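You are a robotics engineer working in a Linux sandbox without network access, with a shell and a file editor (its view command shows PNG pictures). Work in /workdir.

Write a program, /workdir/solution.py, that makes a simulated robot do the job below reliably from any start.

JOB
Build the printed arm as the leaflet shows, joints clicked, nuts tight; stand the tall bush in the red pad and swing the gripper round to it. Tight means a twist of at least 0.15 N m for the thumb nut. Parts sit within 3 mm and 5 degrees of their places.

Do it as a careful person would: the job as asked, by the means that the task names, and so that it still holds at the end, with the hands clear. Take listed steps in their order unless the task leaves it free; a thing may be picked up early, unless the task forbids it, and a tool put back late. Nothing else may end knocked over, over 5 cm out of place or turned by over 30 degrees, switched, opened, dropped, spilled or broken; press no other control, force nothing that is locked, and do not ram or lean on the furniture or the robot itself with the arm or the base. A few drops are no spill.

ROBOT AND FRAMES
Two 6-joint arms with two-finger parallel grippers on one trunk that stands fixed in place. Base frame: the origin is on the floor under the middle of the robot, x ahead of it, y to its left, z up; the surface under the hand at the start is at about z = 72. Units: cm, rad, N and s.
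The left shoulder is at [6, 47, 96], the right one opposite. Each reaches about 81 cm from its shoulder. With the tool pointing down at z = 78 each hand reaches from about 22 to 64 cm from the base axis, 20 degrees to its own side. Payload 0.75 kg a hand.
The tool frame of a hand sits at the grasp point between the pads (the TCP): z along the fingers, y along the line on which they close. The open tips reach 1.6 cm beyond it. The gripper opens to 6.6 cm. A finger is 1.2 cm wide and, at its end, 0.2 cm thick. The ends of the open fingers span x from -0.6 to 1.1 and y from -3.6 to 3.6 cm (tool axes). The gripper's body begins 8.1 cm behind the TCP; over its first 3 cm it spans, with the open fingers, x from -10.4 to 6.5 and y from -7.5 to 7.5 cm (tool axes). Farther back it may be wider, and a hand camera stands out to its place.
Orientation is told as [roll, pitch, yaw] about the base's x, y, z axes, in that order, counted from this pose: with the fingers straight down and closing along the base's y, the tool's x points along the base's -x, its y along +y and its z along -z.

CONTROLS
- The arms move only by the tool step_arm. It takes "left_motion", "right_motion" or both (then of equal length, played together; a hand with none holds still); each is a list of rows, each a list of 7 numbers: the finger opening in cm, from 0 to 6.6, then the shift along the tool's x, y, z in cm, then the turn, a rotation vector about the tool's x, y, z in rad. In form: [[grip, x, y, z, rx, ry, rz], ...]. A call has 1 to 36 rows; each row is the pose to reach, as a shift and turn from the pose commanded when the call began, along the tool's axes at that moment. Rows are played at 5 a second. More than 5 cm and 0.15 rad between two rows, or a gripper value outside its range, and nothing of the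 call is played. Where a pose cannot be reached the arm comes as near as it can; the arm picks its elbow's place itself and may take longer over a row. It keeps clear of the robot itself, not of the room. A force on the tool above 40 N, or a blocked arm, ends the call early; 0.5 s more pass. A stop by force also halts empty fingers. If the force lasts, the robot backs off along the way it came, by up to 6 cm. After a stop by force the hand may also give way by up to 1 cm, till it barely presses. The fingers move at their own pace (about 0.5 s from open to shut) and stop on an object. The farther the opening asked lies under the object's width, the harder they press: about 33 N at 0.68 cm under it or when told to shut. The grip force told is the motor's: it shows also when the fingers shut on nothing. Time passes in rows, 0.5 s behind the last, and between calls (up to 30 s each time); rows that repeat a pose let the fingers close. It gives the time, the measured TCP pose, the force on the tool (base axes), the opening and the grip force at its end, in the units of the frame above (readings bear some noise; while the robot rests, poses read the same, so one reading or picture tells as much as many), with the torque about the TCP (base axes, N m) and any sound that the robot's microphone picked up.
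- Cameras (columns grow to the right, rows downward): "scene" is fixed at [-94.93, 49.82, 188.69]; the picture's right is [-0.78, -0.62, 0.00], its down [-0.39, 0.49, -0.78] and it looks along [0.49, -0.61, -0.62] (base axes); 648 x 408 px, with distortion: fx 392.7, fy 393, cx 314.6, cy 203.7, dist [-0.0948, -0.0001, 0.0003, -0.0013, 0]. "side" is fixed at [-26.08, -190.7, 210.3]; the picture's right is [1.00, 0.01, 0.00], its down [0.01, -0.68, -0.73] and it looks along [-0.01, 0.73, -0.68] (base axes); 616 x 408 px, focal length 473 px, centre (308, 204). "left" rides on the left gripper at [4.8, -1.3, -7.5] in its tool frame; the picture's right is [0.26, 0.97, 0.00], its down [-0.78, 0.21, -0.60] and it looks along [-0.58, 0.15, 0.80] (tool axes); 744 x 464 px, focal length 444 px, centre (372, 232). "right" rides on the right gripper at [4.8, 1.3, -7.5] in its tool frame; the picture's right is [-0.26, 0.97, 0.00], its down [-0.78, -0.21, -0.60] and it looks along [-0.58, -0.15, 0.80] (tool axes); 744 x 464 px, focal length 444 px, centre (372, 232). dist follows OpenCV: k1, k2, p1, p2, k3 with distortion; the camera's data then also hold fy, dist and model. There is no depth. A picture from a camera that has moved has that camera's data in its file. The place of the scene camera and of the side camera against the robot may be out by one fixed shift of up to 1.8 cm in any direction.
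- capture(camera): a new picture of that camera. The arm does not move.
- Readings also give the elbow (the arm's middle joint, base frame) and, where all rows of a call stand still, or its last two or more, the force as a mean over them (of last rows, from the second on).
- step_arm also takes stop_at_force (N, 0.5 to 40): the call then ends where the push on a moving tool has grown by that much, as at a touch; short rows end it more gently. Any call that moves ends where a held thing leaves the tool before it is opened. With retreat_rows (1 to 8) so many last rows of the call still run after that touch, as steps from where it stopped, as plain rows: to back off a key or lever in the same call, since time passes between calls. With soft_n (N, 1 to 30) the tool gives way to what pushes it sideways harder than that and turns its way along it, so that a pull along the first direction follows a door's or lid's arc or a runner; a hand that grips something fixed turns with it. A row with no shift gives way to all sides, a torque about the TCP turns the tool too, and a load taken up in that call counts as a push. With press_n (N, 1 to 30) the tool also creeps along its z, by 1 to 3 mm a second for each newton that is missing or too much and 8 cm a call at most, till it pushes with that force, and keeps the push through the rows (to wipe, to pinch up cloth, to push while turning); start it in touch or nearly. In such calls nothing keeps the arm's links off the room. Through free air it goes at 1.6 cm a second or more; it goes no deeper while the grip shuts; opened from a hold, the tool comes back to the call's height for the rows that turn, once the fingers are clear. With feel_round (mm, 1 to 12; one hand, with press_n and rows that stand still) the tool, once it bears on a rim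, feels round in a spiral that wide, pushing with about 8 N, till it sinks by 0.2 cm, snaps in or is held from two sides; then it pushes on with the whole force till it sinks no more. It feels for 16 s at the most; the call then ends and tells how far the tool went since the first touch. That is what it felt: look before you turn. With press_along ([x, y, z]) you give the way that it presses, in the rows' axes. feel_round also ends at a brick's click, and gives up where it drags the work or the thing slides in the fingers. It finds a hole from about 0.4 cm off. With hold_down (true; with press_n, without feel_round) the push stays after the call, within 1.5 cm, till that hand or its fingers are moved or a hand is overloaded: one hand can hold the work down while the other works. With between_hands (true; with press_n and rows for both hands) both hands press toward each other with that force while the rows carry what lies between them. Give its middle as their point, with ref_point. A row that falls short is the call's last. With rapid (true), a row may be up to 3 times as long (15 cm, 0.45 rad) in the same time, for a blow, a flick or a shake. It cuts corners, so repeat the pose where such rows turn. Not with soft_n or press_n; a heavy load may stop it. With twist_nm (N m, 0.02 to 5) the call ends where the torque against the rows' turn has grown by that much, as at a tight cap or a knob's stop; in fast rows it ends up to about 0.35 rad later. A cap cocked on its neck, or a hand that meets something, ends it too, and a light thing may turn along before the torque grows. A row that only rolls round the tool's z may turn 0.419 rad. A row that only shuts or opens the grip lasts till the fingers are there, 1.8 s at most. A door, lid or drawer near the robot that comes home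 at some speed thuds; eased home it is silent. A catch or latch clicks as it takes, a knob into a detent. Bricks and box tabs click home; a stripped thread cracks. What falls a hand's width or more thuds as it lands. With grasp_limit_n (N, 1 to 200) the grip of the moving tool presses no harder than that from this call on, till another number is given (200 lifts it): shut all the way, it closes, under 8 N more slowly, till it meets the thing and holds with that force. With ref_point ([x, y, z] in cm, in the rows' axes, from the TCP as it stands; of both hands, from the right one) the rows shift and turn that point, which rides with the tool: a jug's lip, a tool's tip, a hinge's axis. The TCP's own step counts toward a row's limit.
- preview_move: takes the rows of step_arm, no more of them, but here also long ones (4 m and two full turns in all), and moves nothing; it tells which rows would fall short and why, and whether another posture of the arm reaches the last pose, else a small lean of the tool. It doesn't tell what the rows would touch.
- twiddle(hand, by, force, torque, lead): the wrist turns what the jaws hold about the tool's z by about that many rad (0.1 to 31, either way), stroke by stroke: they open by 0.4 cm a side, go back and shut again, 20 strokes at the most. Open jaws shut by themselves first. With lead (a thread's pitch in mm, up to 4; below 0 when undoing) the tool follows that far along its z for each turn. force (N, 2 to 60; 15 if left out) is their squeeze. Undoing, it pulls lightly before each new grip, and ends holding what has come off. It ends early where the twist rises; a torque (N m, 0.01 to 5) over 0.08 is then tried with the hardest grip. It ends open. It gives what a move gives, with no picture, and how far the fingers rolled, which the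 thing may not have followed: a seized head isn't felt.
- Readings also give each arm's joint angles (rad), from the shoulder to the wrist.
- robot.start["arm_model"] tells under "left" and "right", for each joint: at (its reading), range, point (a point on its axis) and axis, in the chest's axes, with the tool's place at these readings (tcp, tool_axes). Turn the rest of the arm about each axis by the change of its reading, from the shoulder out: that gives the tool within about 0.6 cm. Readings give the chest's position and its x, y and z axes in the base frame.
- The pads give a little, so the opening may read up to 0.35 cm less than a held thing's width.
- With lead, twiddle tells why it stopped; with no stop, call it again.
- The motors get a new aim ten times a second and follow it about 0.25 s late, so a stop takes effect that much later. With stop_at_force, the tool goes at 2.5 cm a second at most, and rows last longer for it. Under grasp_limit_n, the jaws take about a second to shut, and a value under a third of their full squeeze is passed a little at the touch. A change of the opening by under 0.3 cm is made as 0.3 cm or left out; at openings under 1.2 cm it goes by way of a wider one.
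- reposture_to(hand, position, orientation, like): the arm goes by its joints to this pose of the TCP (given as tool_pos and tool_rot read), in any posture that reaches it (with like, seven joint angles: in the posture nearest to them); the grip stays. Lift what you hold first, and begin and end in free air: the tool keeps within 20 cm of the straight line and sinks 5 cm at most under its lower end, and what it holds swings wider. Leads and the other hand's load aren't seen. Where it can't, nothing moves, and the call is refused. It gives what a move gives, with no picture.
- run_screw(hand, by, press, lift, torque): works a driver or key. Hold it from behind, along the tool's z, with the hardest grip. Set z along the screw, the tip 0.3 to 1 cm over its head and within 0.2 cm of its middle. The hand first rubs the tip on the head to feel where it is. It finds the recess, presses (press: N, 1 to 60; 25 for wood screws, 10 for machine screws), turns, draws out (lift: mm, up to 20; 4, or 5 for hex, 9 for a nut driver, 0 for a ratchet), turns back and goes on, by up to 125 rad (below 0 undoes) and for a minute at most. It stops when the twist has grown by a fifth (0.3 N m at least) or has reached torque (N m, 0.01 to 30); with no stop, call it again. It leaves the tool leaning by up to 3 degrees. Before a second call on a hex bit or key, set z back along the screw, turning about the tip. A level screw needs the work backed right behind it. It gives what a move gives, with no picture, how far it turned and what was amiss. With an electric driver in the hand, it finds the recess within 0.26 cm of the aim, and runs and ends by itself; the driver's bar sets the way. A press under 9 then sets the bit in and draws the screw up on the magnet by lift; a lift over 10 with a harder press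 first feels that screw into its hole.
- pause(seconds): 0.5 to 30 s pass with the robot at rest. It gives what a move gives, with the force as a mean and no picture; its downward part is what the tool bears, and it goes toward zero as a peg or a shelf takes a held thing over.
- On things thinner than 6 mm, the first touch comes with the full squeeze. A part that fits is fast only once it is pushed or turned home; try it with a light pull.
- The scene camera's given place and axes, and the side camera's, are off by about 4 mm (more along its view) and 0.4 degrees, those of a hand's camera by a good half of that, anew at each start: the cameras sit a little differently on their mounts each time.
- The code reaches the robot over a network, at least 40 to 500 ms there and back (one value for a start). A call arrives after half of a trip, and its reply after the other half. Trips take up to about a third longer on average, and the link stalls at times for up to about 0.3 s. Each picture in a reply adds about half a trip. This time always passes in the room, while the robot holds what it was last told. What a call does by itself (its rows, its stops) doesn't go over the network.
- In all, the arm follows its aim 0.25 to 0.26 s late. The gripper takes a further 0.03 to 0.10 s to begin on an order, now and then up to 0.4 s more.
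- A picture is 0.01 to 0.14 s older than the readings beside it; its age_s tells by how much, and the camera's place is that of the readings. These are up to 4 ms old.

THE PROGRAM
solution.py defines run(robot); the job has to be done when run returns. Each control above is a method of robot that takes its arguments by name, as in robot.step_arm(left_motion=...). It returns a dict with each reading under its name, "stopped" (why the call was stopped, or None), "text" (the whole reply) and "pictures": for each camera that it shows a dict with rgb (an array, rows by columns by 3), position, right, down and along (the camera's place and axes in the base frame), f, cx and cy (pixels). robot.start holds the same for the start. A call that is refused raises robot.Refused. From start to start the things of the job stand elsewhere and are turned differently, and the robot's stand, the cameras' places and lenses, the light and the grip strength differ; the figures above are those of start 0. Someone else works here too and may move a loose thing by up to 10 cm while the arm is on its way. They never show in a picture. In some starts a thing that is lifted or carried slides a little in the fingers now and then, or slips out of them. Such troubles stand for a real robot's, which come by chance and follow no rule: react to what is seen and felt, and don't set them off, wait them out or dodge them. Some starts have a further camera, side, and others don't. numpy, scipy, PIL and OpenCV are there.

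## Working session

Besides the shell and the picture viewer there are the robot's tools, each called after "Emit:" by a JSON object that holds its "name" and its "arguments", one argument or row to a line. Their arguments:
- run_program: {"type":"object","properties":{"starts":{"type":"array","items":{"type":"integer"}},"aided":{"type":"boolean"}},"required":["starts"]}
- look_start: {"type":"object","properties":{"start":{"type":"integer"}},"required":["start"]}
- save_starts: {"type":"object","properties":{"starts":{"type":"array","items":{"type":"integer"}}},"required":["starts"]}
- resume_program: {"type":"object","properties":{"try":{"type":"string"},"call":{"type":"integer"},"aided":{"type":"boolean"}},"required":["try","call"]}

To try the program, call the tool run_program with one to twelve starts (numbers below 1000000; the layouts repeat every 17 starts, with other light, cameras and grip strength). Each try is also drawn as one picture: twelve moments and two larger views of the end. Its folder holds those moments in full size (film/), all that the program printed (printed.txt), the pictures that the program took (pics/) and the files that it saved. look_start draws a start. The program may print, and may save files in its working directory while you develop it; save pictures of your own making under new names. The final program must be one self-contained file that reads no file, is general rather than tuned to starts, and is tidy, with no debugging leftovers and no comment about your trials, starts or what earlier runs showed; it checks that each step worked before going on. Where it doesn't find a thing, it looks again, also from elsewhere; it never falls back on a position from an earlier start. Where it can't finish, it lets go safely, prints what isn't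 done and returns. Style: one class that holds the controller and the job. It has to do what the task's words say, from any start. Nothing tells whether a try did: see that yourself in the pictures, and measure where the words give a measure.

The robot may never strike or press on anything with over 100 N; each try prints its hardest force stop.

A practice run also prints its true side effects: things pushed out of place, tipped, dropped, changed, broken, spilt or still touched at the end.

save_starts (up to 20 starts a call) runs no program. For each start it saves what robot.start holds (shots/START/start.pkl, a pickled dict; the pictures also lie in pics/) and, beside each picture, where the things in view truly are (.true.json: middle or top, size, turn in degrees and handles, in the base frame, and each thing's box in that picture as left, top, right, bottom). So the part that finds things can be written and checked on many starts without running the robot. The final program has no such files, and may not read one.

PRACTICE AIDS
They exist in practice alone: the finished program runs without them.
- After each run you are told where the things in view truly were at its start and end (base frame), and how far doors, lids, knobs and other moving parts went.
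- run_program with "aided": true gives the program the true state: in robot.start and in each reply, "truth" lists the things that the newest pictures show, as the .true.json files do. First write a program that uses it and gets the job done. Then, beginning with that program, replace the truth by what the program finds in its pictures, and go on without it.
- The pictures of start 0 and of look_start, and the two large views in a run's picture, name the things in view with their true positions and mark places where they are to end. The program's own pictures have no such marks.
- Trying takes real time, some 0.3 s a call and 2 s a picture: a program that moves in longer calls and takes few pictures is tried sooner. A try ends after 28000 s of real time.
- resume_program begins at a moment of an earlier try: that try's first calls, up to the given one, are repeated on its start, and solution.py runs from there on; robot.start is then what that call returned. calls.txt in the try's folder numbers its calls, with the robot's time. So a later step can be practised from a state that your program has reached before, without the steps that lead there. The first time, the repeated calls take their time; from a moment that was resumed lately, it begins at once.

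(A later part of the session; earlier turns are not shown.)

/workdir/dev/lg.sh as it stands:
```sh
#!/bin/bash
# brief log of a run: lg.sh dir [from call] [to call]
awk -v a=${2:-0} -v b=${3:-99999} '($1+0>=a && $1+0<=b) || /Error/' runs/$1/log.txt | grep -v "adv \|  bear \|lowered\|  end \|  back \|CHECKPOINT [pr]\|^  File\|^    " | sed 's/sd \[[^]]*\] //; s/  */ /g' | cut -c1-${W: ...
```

Emit:
{"name": "run_program", "arguments": {
  "starts": [0,1,2,3,4,5,6,7,8,9,10,11],
  "aided": true
}}

```text
start 0: the program ran to its end; ended at 1254 s after 661 calls; force stops 0; side effects: none; picture: runs/035_start0/film.png
truly, at the start (base frame, cm): arm foot middle [55.3, 15.9, 73.2], turned -66.0 degrees; gear motor middle [43.8, 7.7, 73.9], turned -120.0 degrees; motor clamp middle [31.3, -3.5, 72.5], turned -93.0 degrees; tall bush middle [29.1, -19.5, 73.8], turned -100.0 degrees; arm column middle [63.6, 7.4, 76.6], turned -106.0 degrees; shoulder bracket middle [67.9, 16.5, 75.6], turned -92.0 degrees; upper arm middle [55.1, -27.5, 73.6], turned -90.0 degrees; forearm middle [48.8, -25.5, 73.2], turned -12.0 degrees; elbow cap middle [32.5, -13.1, 72.7], turned -96.0 degrees; gripper body middle [38.9, -21.4, 73.2], turned -101.0 degrees; gripper finger middle [37.1, -28.5, 72.6], turned -93.0 degrees; gripper finger middle [37.1, -32.9, 72.6], turned -78.0 degrees; thumb nut middle [40.7, 29.3, 72.7], turned 143.0 degrees; thumb nut middle [35.4, 8.6, 72.7], turned -177.0 degrees; thumb nut middle [41.4, 22.0, 72.7], turned -163.0 degrees; thumb nut middle [35.8, 20.8, 72.7], turned -177.0 degrees
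truly, at the end (base frame, cm): arm foot middle [52.5, 0.5, 85.4], turned -76.0 degrees; gear motor middle [43.8, 7.7, 73.9], turned -120.0 degrees; motor clamp middle [31.3, -3.5, 72.5], turned -93.0 degrees; tall bush middle [29.1, -19.5, 73.8], turned -100.0 degrees; arm column middle [52.5, 0.5, 90.0], turned -75.0 degrees; shoulder bracket middle [53.0, 0.6, 97.0], turned -76.0 degrees; upper arm middle [55.1, -27.5, 73.6], turned -90.0 degrees; forearm middle [48.8, -25.5, 73.2], turned -12.0 degrees; elbow cap middle [32.5, -13.1, 72.7], turned -96.0 degrees; gripper body middle [38.9, -21.4, 73.2], turned -101.0 degrees; gripper finger middle [37.1, -28.5, 72.6], turned -93.0 degrees; gripper finger middle [37.1, -32.9, 72.6], turned -78.0 degrees; thumb nut middle [53.4, -3.1, 86.1], turned 8.0 degrees; thumb nut middle [41.4, 22.0, 72.7], turned -163.0 degrees; thumb nut middle [35.8, 20.8, 72.7], turned -177.0 degrees; waist hub middle [52.5, 0.5, 83.7], turned to -0.2 degrees (shut 0.0, open -75.0)
truly, parts that move: waist hub turns from 0 (shut) to -75 (open) degrees: -0.2 at the start, -0.2 to -0.2 on the way, -0.2 at the end

start 1: the program ran to its end; ended at 1635 s after 1040 calls; force stops 9, the hardest at 40 N; side effects: arm column is still touched; arm bracket is still touched; arm clamp is still touched; picture: runs/035_start1/film.png
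truly, at the start (base frame, cm): arm foot middle [50.5, 16.0, 73.2], turned -96.0 degrees; gear motor middle [43.7, 5.4, 73.9], turned -103.0 degrees; motor clamp middle [32.8, -5.6, 72.5], turned -63.0 degrees; tall bush middle [28.0, -22.1, 73.8], turned -71.0 degrees; arm column middle [66.6, 9.5, 76.6], turned -87.0 degrees; shoulder bracket middle [65.9, 18.1, 75.6], turned -114.0 degrees; upper arm middle [55.7, -18.0, 73.6], turned -86.0 degrees; forearm middle [49.5, -19.9, 73.2], turned 0.0 degrees; elbow cap middle [39.5, -23.3, 72.7], turned -119.0 degrees; gripper body middle [41.7, -15.7, 73.2], turned -105.0 degrees; gripper finger middle [49.4, -33.1, 72.6], turned -71.0 degrees; gripper finger middle [35.6, -30.0, 72.6], turned -129.0 degrees; thumb nut middle [28.4, 16.1, 72.7], turned -152.0 degrees; thumb nut middle [39.6, 14.9, 72.7], turned 166.0 degrees; thumb nut middle [34.4, 13.7, 72.7], turned 173.0 degrees; thumb nut middle [40.4, 23.7, 72.7], turned 173.0 degrees
truly, at the end (base frame, cm): arm foot middle [52.5, 0.5, 85.4], turned -77.0 degrees; gear motor middle [53.6, 0.8, 97.0], turned -75.0 degrees; motor clamp middle [53.5, 0.7, 99.4], turned -75.0 degrees; tall bush middle [28.0, -22.1, 73.8], turned -71.0 degrees; arm column middle [52.5, 0.5, 90.0], turned -76.0 degrees; shoulder bracket middle [53.1, 0.6, 97.0], turned -75.0 degrees; upper arm middle [55.7, -18.0, 73.6], turned -86.0 degrees; forearm middle [49.5, -19.9, 73.2], turned 0.0 degrees; elbow cap middle [39.5, -23.3, 72.7], turned -119.0 degrees; gripper body middle [41.7, -15.7, 73.2], turned -105.0 degrees; gripper finger middle [49.4, -33.1, 72.6], turned -71.0 degrees; gripper finger middle [35.6, -30.0, 72.6], turned -129.0 degrees; thumb nut middle [51.7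, 4.1, 86.1], turned -94.0 degrees; thumb nut middle [34.4, 13.7, 72.7], turned 173.0 degrees; thumb nut middle [54.1, -1.7, 101.1], turned -78.0 degrees; waist hub middle [52.5, 0.5, 83.7], turned to -2.0 degrees (shut 0.0, open -75.0)
truly, parts that move: waist hub turns from 0 (shut) to -75 (open) degrees: -2 at the start, -2 to -2 on the way, -2 at the end

start 2: the program ran to its end; ended at 2141 s after 1558 calls; force stops 0; side effects: arm nut2 on the floor; picture: runs/035_start2/film.png
truly, at the start (base frame, cm): arm foot middle [48.3, 16.7, 73.2], turned -61.0 degrees; gear motor middle [42.0, 2.5, 73.9], turned -100.0 degrees; motor clamp middle [35.9, -9.2, 72.5], turned -90.0 degrees; tall bush middle [29.0, -13.2, 73.8], turned -112.0 degrees; arm column middle [58.7, 9.8, 76.6], turned -120.0 degrees; shoulder bracket middle [60.2, 24.4, 75.6], turned -77.0 degrees; upper arm middle [59.2, -20.4, 73.6], turned -90.0 degrees; forearm middle [50.5, -19.6, 73.2], turned 7.0 degrees; elbow cap middle [29.9, -7.3, 72.7], turned -71.0 degrees; gripper body middle [41.7, -17.4, 73.2], turned -73.0 degrees; gripper finger middle [32.9, -27.8, 72.6], turned -81.0 degrees; gripper finger middle [45.2, -33.6, 72.6], turned -54.0 degrees; thumb nut middle [46.4, 26.1, 72.7], turned 175.0 degrees; thumb nut middle [29.8, 11.5, 72.7], turned -159.0 degrees; thumb nut middle [40.1, 23.5, 72.7], turned -150.0 degrees; thumb nut middle [37.7, 13.8, 72.7], turned 148.0 degrees
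truly, at the end (base frame, cm): arm foot middle [52.5, 0.4, 85.4], turned -76.0 degrees; gear motor middle [53.7, 0.7, 97.0], turned -75.0 degrees; motor clamp middle [53.5, 0.7, 99.4], turned -75.0 degrees; tall bush middle [29.0, -13.2, 73.8], turned -112.0 degrees; arm column middle [52.5, 0.4, 90.0], turned -76.0 degrees; shoulder bracket middle [53.1, 0.6, 97.0], turned -75.0 degrees; upper arm middle [59.2, -20.4, 73.6], turned -90.0 degrees; forearm middle [50.5, -19.6, 73.2], turned 7.0 degrees; elbow cap middle [29.9, -7.3, 72.7], turned -71.0 degrees; gripper body middle [41.7, -17.4, 73.2], turned -73.0 degrees; gripper finger middle [32.9, -27.8, 72.6], turned -81.0 degrees; gripper finger middle [45.2, -33.6, 72.6], turned -54.0 degrees; thumb nut middle [53.5, -3.1, 86.1], turned 39.0 degrees; thumb nut middle [51.5, 4.1, 86.1], turned -90.0 degrees; thumb nut middle [-61.2, -79.5, 0.7], turned -130.0 degrees; thumb nut middle [37.7, 13.8, 72.7], turned 148.0 degrees

start 3: the program ran to its end; ended at 1122 s after 879 calls; force stops 0; side effects: none; picture: runs/035_start3/film.png
truly, at the start (base frame, cm): arm foot middle [37.1, 6.3, 73.2], turned -62.0 degrees; gear motor middle [43.7, -3.6, 73.9], turned -93.0 degrees; motor clamp middle [38.4, -15.2, 72.5], turned -70.0 degrees; tall bush middle [37.4, -23.7, 73.8], turned -84.0 degrees; arm column middle [56.9, 9.8, 76.6], turned -118.0 degrees; shoulder bracket middle [56.5, 21.8, 75.6], turned -91.0 degrees; upper arm middle [57.2, -33.9, 73.6], turned -80.0 degrees; forearm middle [48.9, -31.8, 73.2], turned -8.0 degrees; elbow cap middle [28.8, -12.9, 72.7], turned -115.0 degrees; gripper body middle [51.6, -15.1, 73.2], turned -113.0 degrees; gripper finger middle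 [38.8, -32.1, 72.6], turned -100.0 degrees; gripper finger middle [30.1, -38.6, 72.6], turned -82.0 degrees; thumb nut middle [50.0, 10.8, 72.7], turned -174.0 degrees; thumb nut middle [39.7, 22.8, 72.7], turned -174.0 degrees; thumb nut middle [46.3, 6.2, 72.7], turned 141.0 degrees; waist hub middle [52.5, -4.5, 83.7], turned to -0.0 degrees (shut 0.0, open -75.0)
truly, at the end (base frame, cm): arm foot middle [52.5, -4.6, 85.4], turned -87.0 degrees; gear motor middle [43.7, -3.6, 73.9], turned -93.0 degrees; motor clamp middle [38.4, -15.2, 72.5], turned -70.0 degrees; tall bush middle [37.4, -23.7, 73.8], turned -84.0 degrees; arm column middle [56.9, 9.8, 76.6], turned -118.0 degrees; shoulder bracket middle [56.5, 21.8, 75.6], turned -91.0 degrees; upper arm middle [57.2, -33.9, 73.6], turned -80.0 degrees; forearm middle [48.9, -31.8, 73.2], turned -8.0 degrees; elbow cap middle [28.8, -12.9, 72.7], turned -115.0 degrees; gripper body middle [51.6, -15.1, 73.2], turned -113.0 degrees; gripper finger middle [38.8, -32.1, 72.6], turned -100.0 degrees; gripper finger middle [30.1, -38.6, 72.6], turned -82.0 degrees; thumb nut middle [46.3, 6.2, 72.7], turned 141.0 degrees; waist hub middle [52.5, -4.5, 83.7], turned to -11.6 degrees (shut 0.0, open -75.0); arm leaflet middle [75.3, -20.0, 85.3], turned -84.0 degrees
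truly, parts that move: waist hub turns from 0 (shut) to -75 (open) degrees: -0 at the start, -11.6 to -0 on the way, -11.6 at the end

start 4: the program ran to its end; ended at 1704 s after 1080 calls; force stops 3, the hardest at 40 N; side effects: arm column is still touched; arm bracket is still touched; picture: runs/035_start4/film.png
truly, at the start (base frame, cm): arm foot middle [49.8, 23.8, 73.2], turned -66.0 degrees; gear motor middle [41.7, 7.8, 73.9], turned -66.0 degrees; motor clamp middle [31.6, -9.0, 72.5], turned -117.0 degrees; tall bush middle [30.0, -21.6, 73.8], turned -93.0 degrees; arm column middle [56.1, 12.3, 76.6], turned -121.0 degrees; shoulder bracket middle [62.4, 20.7, 75.6], turned -78.0 degrees; upper arm middle [57.4, -21.4, 73.6], turned -76.0 degrees; forearm middle [48.8, -25.6, 73.2], turned -12.0 degrees; elbow cap middle [46.2, -13.3, 72.7], turned -93.0 degrees; gripper body middle [39.2, -21.9, 73.2], turned -93.0 degrees; gripper finger middle [38.1, -28.3, 72.6], turned -78.0 degrees; gripper finger middle [33.2, -34.5, 72.6], turned -110.0 degrees; thumb nut middle [33.3, 15.6, 72.7], turned 174.0 degrees; thumb nut middle [29.3, 9.6, 72.7], turned 154.0 degrees; thumb nut middle [31.0, 28.4, 72.7], turned 168.0 degrees; thumb nut middle [37.6, 23.6, 72.7], turned -158.0 degrees
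truly, at the end (base frame, cm): arm foot middle [52.5, 0.4, 85.4], turned -76.0 degrees; gear motor middle [53.6, 0.8, 97.0], turned -75.0 degrees; motor clamp middle [53.5, 0.7, 99.7], turned -75.0 degrees; tall bush middle [30.0, -21.6, 73.8], turned -93.0 degrees; arm column middle [52.5, 0.4, 90.0], turned -75.0 degrees; shoulder bracket middle [53.1, 0.6, 97.0], turned -75.0 degrees; upper arm middle [57.4, -21.4, 73.6], turned -76.0 degrees; forearm middle [48.8, -25.6, 73.2], turned -12.0 degrees; elbow cap middle [46.2, -13.3, 72.7], turned -93.0 degrees; gripper body middle [39.2, -21.9, 73.2], turned -93.0 degrees; gripper finger middle [38.1, -28.3, 72.6], turned -78.0 degrees; gripper finger middle [33.2, -34.5, 72.6], turned -110.0 degrees; thumb nut middle [53.4, -3.1, 86.1], turned -170.0 degrees; thumb nut middle [51.6, 4.1, 86.1], turned -166.0 degrees; thumb nut middle [31.0, 28.4, 72.7], turned 168.0 degrees; thumb nut middle [67.1, -16.8, 73.4], turned 46.0 degrees
truly, parts that move: waist hub turns from 0 (shut) to -75 (open) degrees: -0 at the start, -4.6 to -0 on the way, -0 at the end

start 5: the program ran to its end; ended at 2561 s after 1720 calls; force stops 3, the hardest at 57 N; side effects: none; picture: runs/035_start5/film.png
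truly, at the start (base frame, cm): arm foot middle [53.6, 24.2, 73.2], turned -117.0 degrees; gear motor middle [43.2, 7.4, 73.9], turned -122.0 degrees; motor clamp middle [32.6, -7.5, 72.5], turned -94.0 degrees; tall bush middle [40.3, -17.7, 73.8], turned -121.0 degrees; arm column middle [57.8, 12.5, 76.6], turned -88.0 degrees; shoulder bracket middle [70.2, 18.3, 75.6], turned -70.0 degrees; upper arm middle [57.4, -26.3, 73.6], turned -106.0 degrees; forearm middle [48.8, -25.5, 73.2], turned -12.0 degrees; elbow cap middle [32.3, -20.8, 72.7], turned -109.0 degrees; gripper body middle [52.5, -13.2, 73.2], turned -110.0 degrees; gripper finger middle [36.5, -27.1, 72.6], turned -79.0 degrees; gripper finger middle [38.6, -33.6, 72.6], turned -94.0 degrees; thumb nut middle [34.5, 15.3, 72.7], turned -165.0 degrees; thumb nut middle [33.0, 10.0, 72.7], turned 160.0 degrees; thumb nut middle [40.8, 21.8, 72.7], turned 180.0 degrees; thumb nut middle [34.8, 22.6, 72.7], turned -163.0 degrees
truly, at the end (base frame, cm): arm foot middle [52.5, 0.5, 85.4], turned -75.0 degrees; gear motor middle [53.7, 0.8, 97.0], turned -74.0 degrees; motor clamp middle [53.5, 0.7, 99.3], turned -75.0 degrees; tall bush middle [40.3, -17.7, 73.8], turned -121.0 degrees; arm column middle [52.5, 0.5, 90.0], turned -75.0 degrees; shoulder bracket middle [53.1, 0.6, 97.0], turned -75.0 degrees; upper arm middle [49.8, -4.8, 95.8], turned -74.0 degrees; forearm middle [58.9, -14.3, 73.2], turned -70.0 degrees; elbow cap middle [32.3, -20.8, 72.7], turned -109.0 degrees; gripper body middle [52.7, -13.4, 73.2], turned -104.0 degrees; gripper finger middle [36.5, -27.1, 72.6], turned -79.0 degrees; gripper finger middle [38.6, -33.6, 72.6], turned -94.0 degrees; thumb nut middle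 [53.5, -3.1, 86.1], turned -157.0 degrees; thumb nut middle [51.5, 4.1, 86.1], turned -158.0 degrees; thumb nut middle [54.1, -1.7, 100.5], turned 71.0 degrees; thumb nut middle [52.8, 3.1, 100.6], turned -125.0 degrees

start 6: the program ran to its end; ended at 1072 s after 646 calls; force stops 0; side effects: none; picture: runs/035_start6/film.png
truly, at the start (base frame, cm): arm foot middle [54.0, 21.7, 73.2], turned -65.0 degrees; gear motor middle [44.0, 0.1, 73.9], turned -122.0 degrees; motor clamp middle [29.3, 1.7, 72.5], turned -98.0 degrees; tall bush middle [38.0, -15.4, 73.8], turned -115.0 degrees; arm column middle [65.5, 8.9, 76.6], turned -71.0 degrees; shoulder bracket middle [63.9, 18.6, 75.6], turned -91.0 degrees; upper arm middle [56.7, -21.0, 73.6], turned -87.0 degrees; forearm middle [48.1, -30.5, 73.2], turned -2.0 degrees; elbow cap middle [41.1, -23.0, 72.7], turned -95.0 degrees; gripper body middle [44.8, -12.8, 73.2], turned -88.0 degrees; gripper finger middle [32.6, -27.8, 72.6], turned -93.0 degrees; gripper finger middle [36.4, -32.6, 72.6], turned -73.0 degrees; thumb nut middle [42.3, 12.3, 72.7], turned -156.0 degrees; thumb nut middle [43.1, 25.1, 72.7], turned 161.0 degrees; thumb nut middle [47.2, 11.5, 72.7], turned -179.0 degrees; waist hub middle [52.5, 0.5, 83.7], turned to -0.0 degrees (shut 0.0, open -75.0)
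truly, at the end (base frame, cm): arm foot middle [52.5, 0.5, 85.4], turned -77.0 degrees; gear motor middle [44.0, 0.1, 73.9], turned -122.0 degrees; motor clamp middle [29.3, 1.7, 72.5], turned -98.0 degrees; tall bush middle [38.0, -15.4, 73.8], turned -115.0 degrees; arm column middle [52.5, 0.5, 90.0], turned -77.0 degrees; shoulder bracket middle [53.0, 0.6, 97.0], turned -77.0 degrees; upper arm middle [56.7, -21.0, 73.6], turned -87.0 degrees; forearm middle [48.1, -30.5, 73.2], turned -2.0 degrees; elbow cap middle [41.1, -23.0, 72.7], turned -95.0 degrees; gripper body middle [44.8, -12.8, 73.2], turned -88.0 degrees; gripper finger middle [32.6, -27.8, 72.6], turned -93.0 degrees; gripper finger middle [36.4, -32.6, 72.6], turned -73.0 degrees; thumb nut middle [53.4, -3.1, 86.1], turned -127.0 degrees; thumb nut middle [47.2, 11.5, 72.7], turned -179.0 degrees; waist hub middle [52.5, 0.5, 83.7], turned to -1.4 degrees (shut 0.0, open -75.0); arm leaflet middle [75.5, -20.9, 85.3], turned -81.0 degrees
truly, parts that move: waist hub turns from 0 (shut) to -75 (open) degrees: -0 at the start, -13.9 to -0 on the way, -1.4 at the end

start 7: the program ran to its end; ended at 1651 s after 1127 calls; force stops 0; side effects: none; picture: runs/035_start7/film.png
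truly, at the start (base frame, cm): arm foot middle [51.2, 11.6, 73.2], turned -99.0 degrees; gear motor middle [37.8, 9.5, 73.9], turned -87.0 degrees; motor clamp middle [39.3, -8.1, 72.5], turned -82.0 degrees; tall bush middle [49.7, -9.8, 73.8], turned -76.0 degrees; arm column middle [61.2, 19.2, 76.6], turned -87.0 degrees; shoulder bracket middle [71.1, 14.3, 75.6], turned -122.0 degrees; upper arm middle [60.5, -16.9, 73.6], turned -93.0 degrees; forearm middle [54.0, -28.1, 73.2], turned 4.0 degrees; elbow cap middle [52.0, -14.9, 72.7], turned -83.0 degrees; gripper body middle [45.1, -18.9, 73.2], turned -98.0 degrees; gripper finger middle [41.2, -27.0, 72.6], turned -79.0 degrees; gripper finger middle [45.6, -35.3, 72.6], turned -71.0 degrees; thumb nut middle [34.6, 21.0, 72.7], turned 164.0 degrees; thumb nut middle [37.6, 15.3, 72.7], turned 157.0 degrees; thumb nut middle [48.1, 22.5, 72.7], turned -159.0 degrees; thumb nut middle [42.5, 23.9, 72.7], turned 178.0 degrees
truly, at the end (base frame, cm): arm foot middle [57.5, 0.5, 85.4], turned -85.0 degrees; gear motor middle [37.8, 9.5, 73.9], turned -87.0 degrees; motor clamp middle [39.3, -8.1, 72.5], turned -82.0 degrees; tall bush middle [49.7, -9.8, 73.8], turned -76.0 degrees; arm column middle [61.2, 19.2, 76.6], turned -87.0 degrees; shoulder bracket middle [71.1, 14.3, 75.6], turned -122.0 degrees; upper arm middle [60.5, -16.9, 73.6], turned -93.0 degrees; forearm middle [54.0, -28.1, 73.2], turned 4.0 degrees; gripper body middle [45.1, -18.9, 73.2], turned -98.0 degrees; gripper finger middle [41.2, -27.0, 72.6], turned -79.0 degrees; gripper finger middle [45.6, -35.3, 72.6], turned -71.0 degrees; thumb nut middle [34.6, 21.0, 72.7], turned 164.0 degrees; thumb nut middle [66.3, 5.1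, 72.7], turned 66.0 degrees; thumb nut middle [48.1, 22.5, 72.7], turned -159.0 degrees; thumb nut middle [42.5, 23.9, 72.7], turned 178.0 degrees; waist hub middle [57.5, 0.5, 83.7], turned to -9.6 degrees (shut 0.0, open -75.0)
truly, parts that move: waist hub turns from 0 (shut) to -75 (open) degrees: -0 at the start, -10.9 to -0 on the way, -9.6 at the end

start 8: the program ran to its end; ended at 2648 s after 1607 calls; force stops 0; side effects: arm upper is still touched; picture: runs/035_start8/film.png
truly, at the start (base frame, cm): arm foot middle [57.6, 22.1, 73.2], turned -85.0 degrees; gear motor middle [43.8, 4.4, 73.9], turned -82.0 degrees; motor clamp middle [32.7, 3.5, 72.5], turned -104.0 degrees; tall bush middle [41.0, -16.9, 73.8], turned -67.0 degrees; arm column middle [44.7, 12.4, 76.6], turned -64.0 degrees; shoulder bracket middle [67.2, 21.6, 75.6], turned -124.0 degrees; upper arm middle [55.9, -16.6, 73.6], turned -84.0 degrees; forearm middle [48.8, -25.5, 73.2], turned -12.0 degrees; elbow cap middle [29.9, -19.5, 72.7], turned -67.0 degrees; gripper body middle [34.2, -8.9, 73.2], turned -80.0 degrees; gripper finger middle [36.1, -28.2, 72.6], turned -89.0 degrees; gripper finger middle [35.7, -34.6, 72.6], turned -75.0 degrees; thumb nut middle [39.1, 26.5, 72.7], turned 145.0 degrees; thumb nut middle [39.1, 17.8, 72.7], turned 149.0 degrees; thumb nut middle [43.5, 20.4, 72.7], turned -177.0 degrees; thumb nut middle [33.0, 19.1, 72.7], turned 171.0 degrees
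truly, at the end (base frame, cm): arm foot middle [52.5, 0.4, 85.4], turned -75.0 degrees; gear motor middle [53.7, 0.8, 97.0], turned -75.0 degrees; motor clamp middle [53.6, 0.7, 99.3], turned -75.0 degrees; tall bush middle [41.0, -16.9, 73.8], turned -67.0 degrees; arm column middle [52.5, 0.4, 90.0], turned -76.0 degrees; shoulder bracket middle [53.1, 0.6, 97.0], turned -75.0 degrees; upper arm middle [47.5, -5.2, 96.0], turned -75.0 degrees; forearm middle [48.8, -25.5, 73.2], turned -12.0 degrees; elbow cap middle [29.9, -19.5, 72.7], turned -67.0 degrees; gripper body middle [34.2, -8.9, 73.2], turned -80.0 degrees; gripper finger middle [36.1, -28.2, 72.6], turned -89.0 degrees; gripper finger middle [35.7, -34.6, 72.6], turned -75.0 degrees; thumb nut middle [51.5, 4.1, 86.1], turned 178.0 degrees; thumb nut middle [54.1, -1.7, 100.5], turned -17.0 degrees; thumb nut middle [52.8, 3.1, 100.6], turned -126.0 degrees; waist hub middle [52.5, 0.5, 83.7], turned to -0.0 degrees (shut 0.0, open -75.0)
truly, parts that move: waist hub turns from 0 (shut) to -75 (open) degrees: -0 at the start, -9.9 to -0 on the way, -0 at the end

start 9: the program ran to its end; ended at 1056 s after 693 calls; force stops 0; side effects: none; picture: runs/035_start9/film.png
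truly, at the start (base frame, cm): arm foot middle [53.8, 15.3, 73.2], turned -90.0 degrees; gear motor middle [41.9, 12.6, 73.9], turned -96.0 degrees; motor clamp middle [42.2, 3.4, 72.5], turned -89.0 degrees; tall bush middle [44.8, -17.8, 73.8], turned -84.0 degrees; arm column middle [47.9, 5.2, 76.6], turned -71.0 degrees; shoulder bracket middle [62.7, 23.9, 75.6], turned -63.0 degrees; upper arm middle [68.6, -23.0, 73.6], turned -91.0 degrees; forearm middle [55.6, -19.1, 73.2], turned -28.0 degrees; elbow cap middle [33.9, -15.9, 72.7], turned -95.0 degrees; gripper body middle [36.5, -8.7, 73.2], turned -116.0 degrees; gripper finger middle [42.3, -26.7, 72.6], turned -90.0 degrees; gripper finger middle [56.7, -34.4, 72.6], turned -109.0 degrees; thumb nut middle [49.5, 24.6, 72.7], turned -171.0 degrees; thumb nut middle [47.6, 19.2, 72.7], turned 165.0 degrees; thumb nut middle [44.3, 27.5, 72.7], turned -177.0 degrees; thumb nut middle [36.7, 21.5, 72.7], turned 169.0 degrees
truly, at the end (base frame, cm): arm foot middle [57.5, 0.5, 85.4], turned -93.0 degrees; gear motor middle [41.9, 12.6, 73.9], turned -96.0 degrees; motor clamp middle [42.2, 3.4, 72.5], turned -89.0 degrees; tall bush middle [44.8, -17.8, 73.8], turned -84.0 degrees; arm column middle [57.5, 0.5, 90.0], turned -93.0 degrees; shoulder bracket middle [58.1, 0.4, 97.0], turned -92.0 degrees; upper arm middle [68.6, -23.0, 73.6], turned -91.0 degrees; forearm middle [55.6, -19.1, 73.2], turned -28.0 degrees; elbow cap middle [33.9, -15.9, 72.7], turned -95.0 degrees; gripper body middle [36.5, -8.7, 73.2], turned -116.0 degrees; gripper finger middle [42.3, -26.7, 72.6], turned -90.0 degrees; gripper finger middle [56.7, -34.4, 72.6], turned -109.0 degrees; thumb nut middle [57.3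, -3.2, 86.1], turned 172.0 degrees; thumb nut middle [57.7, 4.2, 86.1], turned 170.0 degrees; thumb nut middle [44.3, 27.5, 72.7], turned -177.0 degrees; thumb nut middle [36.7, 21.5, 72.7], turned 169.0 degrees

start 10: the program ran to its end; ended at 2463 s after 1549 calls; force stops 0; side effects: none; picture: runs/035_start10/film.png
truly, at the start (base frame, cm): arm foot middle [46.4, 24.4, 73.2], turned -88.0 degrees; gear motor middle [44.1, 9.7, 73.9], turned -60.0 degrees; motor clamp middle [32.5, -2.6, 72.5], turned -114.0 degrees; tall bush middle [31.4, -21.0, 73.8], turned -92.0 degrees; arm column middle [62.7, 15.2, 76.6], turned -80.0 degrees; shoulder bracket middle [55.9, 22.9, 75.6], turned -104.0 degrees; upper arm middle [58.2, -22.0, 73.6], turned -84.0 degrees; forearm middle [48.2, -25.6, 73.2], turned -3.0 degrees; elbow cap middle [28.9, -13.3, 72.7], turned -115.0 degrees; gripper body middle [40.3, -18.5, 73.2], turned -126.0 degrees; gripper finger middle [34.4, -26.9, 72.6], turned -104.0 degrees; gripper finger middle [31.1, -32.9, 72.6], turned -98.0 degrees; thumb nut middle [39.8, 21.0, 72.7], turned -165.0 degrees; thumb nut middle [34.1, 27.9, 72.7], turned -177.0 degrees; waist hub middle [52.5, 0.5, 83.7], turned to -0.0 degrees (shut 0.0, open -75.0)
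truly, at the end (base frame, cm): arm foot middle [52.5, 0.4, 85.4], turned -75.0 degrees; gear motor middle [53.7, 0.7, 97.0], turned -74.0 degrees; motor clamp middle [53.5, 0.7, 99.4], turned -74.0 degrees; tall bush middle [31.4, -21.0, 73.8], turned -92.0 degrees; arm column middle [52.5, 0.4, 90.0], turned -75.0 degrees; shoulder bracket middle [53.1, 0.6, 97.0], turned -74.0 degrees; upper arm middle [58.2, -22.0, 73.6], turned -84.0 degrees; forearm middle [48.3, -25.6, 73.2], turned -2.0 degrees; elbow cap middle [28.9, -13.3, 72.7], turned -115.0 degrees; gripper body middle [40.3, -18.5, 73.2], turned -126.0 degrees; gripper finger middle [34.4, -26.9, 72.6], turned -104.0 degrees; gripper finger middle [31.1, -32.9, 72.6], turned -98.0 degrees; thumb nut middle [51.5, 4.1, 86.1], turned -105.0 degrees; waist hub middle [52.5, 0.5, 83.7], turned to -0.0 degrees (shut 0.0, open -75.0); arm leaflet middle [76.8, -16.2, 85.3], turned -85.0 degrees
truly, parts that move: waist hub turns from 0 (shut) to -75 (open) degrees: -0 at the start, -4.9 to -0 on the way, -0 at the end

start 11: the program ran to its end; ended at 3441 s after 1979 calls; force stops 3, the hardest at 40 N; side effects: none; picture: runs/035_start11/film.png
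truly, at the start (base frame, cm): arm foot middle [51.1, 24.7, 73.2], turned -90.0 degrees; gear motor middle [39.7, 10.9, 73.9], turned -79.0 degrees; motor clamp middle [41.2, -1.1, 72.5], turned -89.0 degrees; tall bush middle [46.3, -15.9, 73.8], turned -118.0 degrees; arm column middle [58.5, 20.4, 76.6], turned -107.0 degrees; shoulder bracket middle [74.5, 20.5, 75.6], turned -86.0 degrees; upper arm middle [61.5, -27.9, 73.6], turned -79.0 degrees; forearm middle [53.8, -25.6, 73.2], turned -12.0 degrees; elbow cap middle [37.7, -17.0, 72.7], turned -106.0 degrees; gripper body middle [37.2, -9.8, 73.2], turned -68.0 degrees; gripper finger middle [37.4, -27.8, 72.6], turned -98.0 degrees; gripper finger middle [43.0, -34.3, 72.6], turned -114.0 degrees; thumb nut middle [44.1, 29.3, 72.7], turned -159.0 degrees; thumb nut middle [52.2, 9.9, 72.7], turned 159.0 degrees; thumb nut middle [38.8, 30.2, 72.7], turned 179.0 degrees; thumb nut middle [42.9, 23.6, 72.7], turned -180.0 degrees
truly, at the end (base frame, cm): arm foot middle [57.5, 0.4, 85.4], turned -75.0 degrees; gear motor middle [58.6, 0.1, 97.3], turned -72.0 degrees; motor clamp middle [58.5, -0.2, 99.6], turned -73.0 degrees; tall bush middle [46.3, -15.9, 73.8], turned -118.0 degrees; arm column middle [57.5, 0.2, 90.2], turned -75.0 degrees; shoulder bracket middle [58.0, -0.1, 97.3], turned -73.0 degrees; upper arm middle [54.9, -5.6, 95.8], turned -72.0 degrees; forearm middle [55.8, -10.3, 87.6], turned -72.0 degrees; elbow cap middle [55.0, -10.5, 93.6], turned 106.0 degrees; gripper body middle [54.8, -10.7, 80.3], turned -72.0 degrees; gripper finger middle [53.3, -9.0, 72.6], turned 53.0 degrees; gripper finger middle [54.7, -12.0, 76.1], turned -72.0 degrees; thumb nut middle [58.5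, -3.1, 86.1], turned -137.0 degrees; thumb nut middle [56.5, 4.1, 86.1], turned 98.0 degrees; thumb nut middle [57.7, 2.1, 101.0], turned -122.0 degrees; thumb nut middle [59.1, -2.7, 100.6], turned 48.0 degrees
```

```bash
cd /workdir; for d in runs/035_start*; do echo "== $d: $(grep -c . $d/log.txt) $(grep 'CHECKPOINT step' $d/log.txt | tail -1)"; grep -E 'SETBACK|Error|Setback' $d/log.txt | cut -c1-140; done
```

```text
== runs/035_start0: 330 661 1253 CHECKPOINT step 5 real 1045
    raise RuntimeError(f"no way to hold the {step.kind}")
RuntimeError: no way to hold the motor
== runs/035_start1: 698 765 1218 CHECKPOINT step 7 real 1083
    raise Setback(f"the {hand} arm didn't get where it was sent")
<run_path>.Setback: the right arm didn't get where it was sent
== runs/035_start10: 1061 703 1234 CHECKPOINT step 7 real 1098
    raise RuntimeError(f"the {step.kind} isn't tight")
RuntimeError: the black nut isn't tight
== runs/035_start11: 1217 1908 3326 CHECKPOINT step 14 real 3364
28 65   SETBACK the foot has been moved
1979 3441   SETBACK the jaws missed the finger
IndexError: list index out of range
== runs/035_start2: 1065 753 1128 CHECKPOINT step 7 real 994
    raise RuntimeError(f"the {step.kind} isn't tight")
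RuntimeError: the black nut isn't tight
== runs/035_start3: 581 283 414 CHECKPOINT step 2 real 389
    raise RuntimeError(f"the {step.kind} isn't tight")
RuntimeError: the brass nut isn't tight
== runs/035_start4: 694 726 1184 CHECKPOINT step 7 real 1090
    raise Setback(f"the {hand} arm was stopped on its way")
<run_path>.Setback: the right arm was stopped on its way
== runs/035_start5: 1062 1656 2472 CHECKPOINT step 10 real 2771
515 810   SETBACK the bracket has been moved
1720 2561   SETBACK the jaws missed the forearm
IndexError: list index out of range
== runs/035_start6: 372 640 1060 CHECKPOINT step 5 real 901
641 1066   SETBACK the right arm didn't get where it was sent
642 1067   SETBACK the right arm didn't get where it was sent
643 1068   SETBACK the right arm didn't get where it was sent
644 1070   SETBACK the right arm didn't get where it was sent
645 1071   SETBACK the right arm didn't get where it was sent
646 1072   SETBACK the right arm didn't get where it was sent
    raise RuntimeError(f"the {step.kind} couldn't be picked up")
RuntimeError: the motor couldn't be picked up
== runs/035_start7: 867 65 125 CHECKPOINT step 1 real 169
    raise RuntimeError(f"the {step.kind} isn't tight")
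RuntimeError: the brass nut isn't tight
== runs/035_start8: 956 1182 2015 CHECKPOINT step 9 real 2215
1184 2023   SETBACK the upper arm has been moved
    raise RuntimeError(f"the {step.kind} doesn't go on")
RuntimeError: the upper arm doesn't go on
== runs/035_start9: 389 693 1056 CHECKPOINT step 5 real 1017
28 55   SETBACK the foot has been moved
    raise RuntimeError(f"no way to hold the {step.kind}")
RuntimeError: no way to hold the motor
```

```bash
cd /workdir; cat dev/nut.sh; W=170 dev/lg.sh 035_start7 60 200; grep -E "  end |  back " runs/035_start7/log.txt | head -8 | cut -c1-200
```

```text
#!/bin/bash
awk -v a=${2:-0} -v b=${3:-99999} '$1>=a && $1<=b' runs/$1/log.txt | grep " end \| back " | sed 's/  */ /g' | awk '{ if ($3=="end") printf "%s", $0; else print " |", $0}' | sed -E 's/slid ([-0-9.]+) \[[^]]*\]/slid \1/; s/\| [0-9]+ [0-9]+ back//' | cut -c1-170
61 119 looked [-0.8 0.2 -0.1 0.3 -0.3 -0.1] hub -0.1 [57.5, 0.6, 85.5] y-75.0 t0
65 125 released [-0.6 0. -0. 0.2 -0.3 0.1] hub -0.0 [57.5, 0.6, 85.4] y-75.0 t0
65 125 score 0.57 [-0.6 0. -0. 0.2 -0.3 0.1] 
65 125 CHECKPOINT step 1 real 169
65 125 plan brass nut 1 to foot 3.4 left w2.1 t48 r0 
78 147 picked open 2.04 inhand [ 0. 0.3 0.9 0.6 -0.2 0. ]
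91 172 above [-0.7 1.4 16.7 0.5 -0.1 -0.1] hub -0.0 [58.3, -3.0, 87.8] y-158.0 t0
102 187 looked [-0.1 -0.3 5.9 0.1 -0.2 0.7] hub -0.4 [58.4, -3.1, 86.7] y-158.0 t0
106 193 released [ 0.1 0.1 5.9 0.5 -0. 0.4] hub -0.6 [58.4, -3.1, 86.7] y-159.0 t0
106 193 score 0.58 [ 0.1 0.1 5.9 0.5 -0. 0.4] 
106 193 strokes right 38 [82.03 10.03] [-0. 0. 5.9 0. -0. 0. ] 
148 265 ! step_arm heard: thud ['heard']
RuntimeError: the brass nut isn't tight
118 220   end [-0.1] slid [ 3.  -2.1 11. ] [ 0.  -0.1  5.8 -0.3  0.4  0. ] 
120 224   back [ 0.   1.5 14. ] firm 0 [ 0.  -0.1  5.6 -0.3  0.3  0. ] [59.4, -3.0, 86.4] y129.0 t50
135 246   back [-0.9 -0.7  3. ] firm 0 [ 0.  -0.1  5.6 -0.3  0.3  0. ] [59.2, -3.4, 86.5] y85.0 t88
148 265   back [-0.7  1.6 12.3] firm 0 [ 0.  -0.1  5.6 -0.3  0.4  0. ] [57.5, 0.5, 85.4] y-79.0 t0
160 282   back [ 0.  -1.6  2.9] firm 0 [ 0.  -0.1  5.6 -0.3  0.4  0. ] [57.5, 0.5, 85.4] y-78.0 t0
171 297   back [0.3 0.9 8.1] firm 0 [ 0.  -0.1  5.6 -0.3  0.4  0. ] [57.5, 0.5, 85.4] y-78.0 t0
182 312   back [-1.1  0.7 -0.2] firm 0 [ 0.  -0.1  5.6 -0.3  0.4  0. ] [57.5, 0.5, 85.4] y-79.0 t0
196 332   back [-1.6  0.4  1.6] firm 0 [ 0.  -0.1  5.6 -0.3  0.4  0. ] [57.5, 0.5, 85.4] y-78.0 t0
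```

```bash
cd /workdir; W=170 dev/lg.sh 035_start3 283 900 | head -30; awk '$1>283' runs/035_start3/log.txt | grep -E "  end |  back " | awk 'NR<5 || NR%14==0' | cut -c1-200
```

```text
283 414 looked [ 0.2 -0.2 -0. -0.5 1.5 -0. ] hub -0.3 [53.4, -8.1, 86.1] y-143.0 t0
283 414 CHECKPOINT step 2 real 389
283 414 plan brass nut 1 to foot 3.0 left w2.1 t35 r0 
296 432 picked open 2.06 inhand [ 0.2 -0. 0.6 -0.1 1.2 -0.1]
307 448 above [-0.4 -0.6 15.1 -0.2 1.7 -0. ] hub -0.3 [51.5, -1.0, 87.6] y132.0 t1
316 458 looked [-0.5 0.4 6. -0.1 0.8 -0.5] hub -0.3 [51.5, -0.9, 86.7] y135.0 t0
320 462 released [-0.3 0.4 5.9 -0.4 1. -0.6] hub -0.3 [51.5, -0.9, 86.7] y135.0 t0
320 462 score 0.59 [-0.3 0.4 5.9 -0.4 1. -0.6] 
320 462 strokes left 38 [ 7.01 -100.99] [-0. 0. 5.9 0. 0. 0. ] 
345 503 ! step_arm heard: thud ['heard']
879 1122 looked [-0.1 0.1 5.3 -0.7 0.1 0.1] hub -12.0 [52.5, -4.6, 85.4] y-87.0 t0
879 1122 Traceback (most recent call last):
RuntimeError: the brass nut isn't tight
331 483   end [-0.04] slid [-7.2 -4.2  2.7] [-0.1  0.   5.9 -0.7  0.2  0.1] 
333 486   back [ 0.7 -1.2 10.6] firm 0 [-0.1  0.   5.6 -0.7  0.2  0.1] [50.8, -1.1, 86.5] y84.0 t62
343 500   end [-0.03] slid [-4.6 -5.8 12. ] [-0.1  0.1  5.6 -0.7  0.2  0.1] 
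345 503   back [ 2.4 -2.1 17.3] firm 0 [-0.1  0.   5.4 -0.7  0.2  0.1] [52.5, -4.6, 85.4] y-75.0 t0
456 632   back [ 0.7 -0.5 11.7] firm 0 [-0.1  0.1  5.3 -0.7  0.2  0.1] [52.5, -4.6, 85.4] y-80.0 t0
613 812   back [ 0.6 -0.5  5.3] firm 0 [-0.1  0.1  5.3 -0.7  0.2  0.1] [52.5, -4.6, 85.4] y-81.0 t0
779 1006   back [-0.6 -0.7  7.9] firm 0 [-0.1  0.1  5.3 -0.7  0.2  0.1] [52.5, -4.6, 85.4] y-84.0 t0
```

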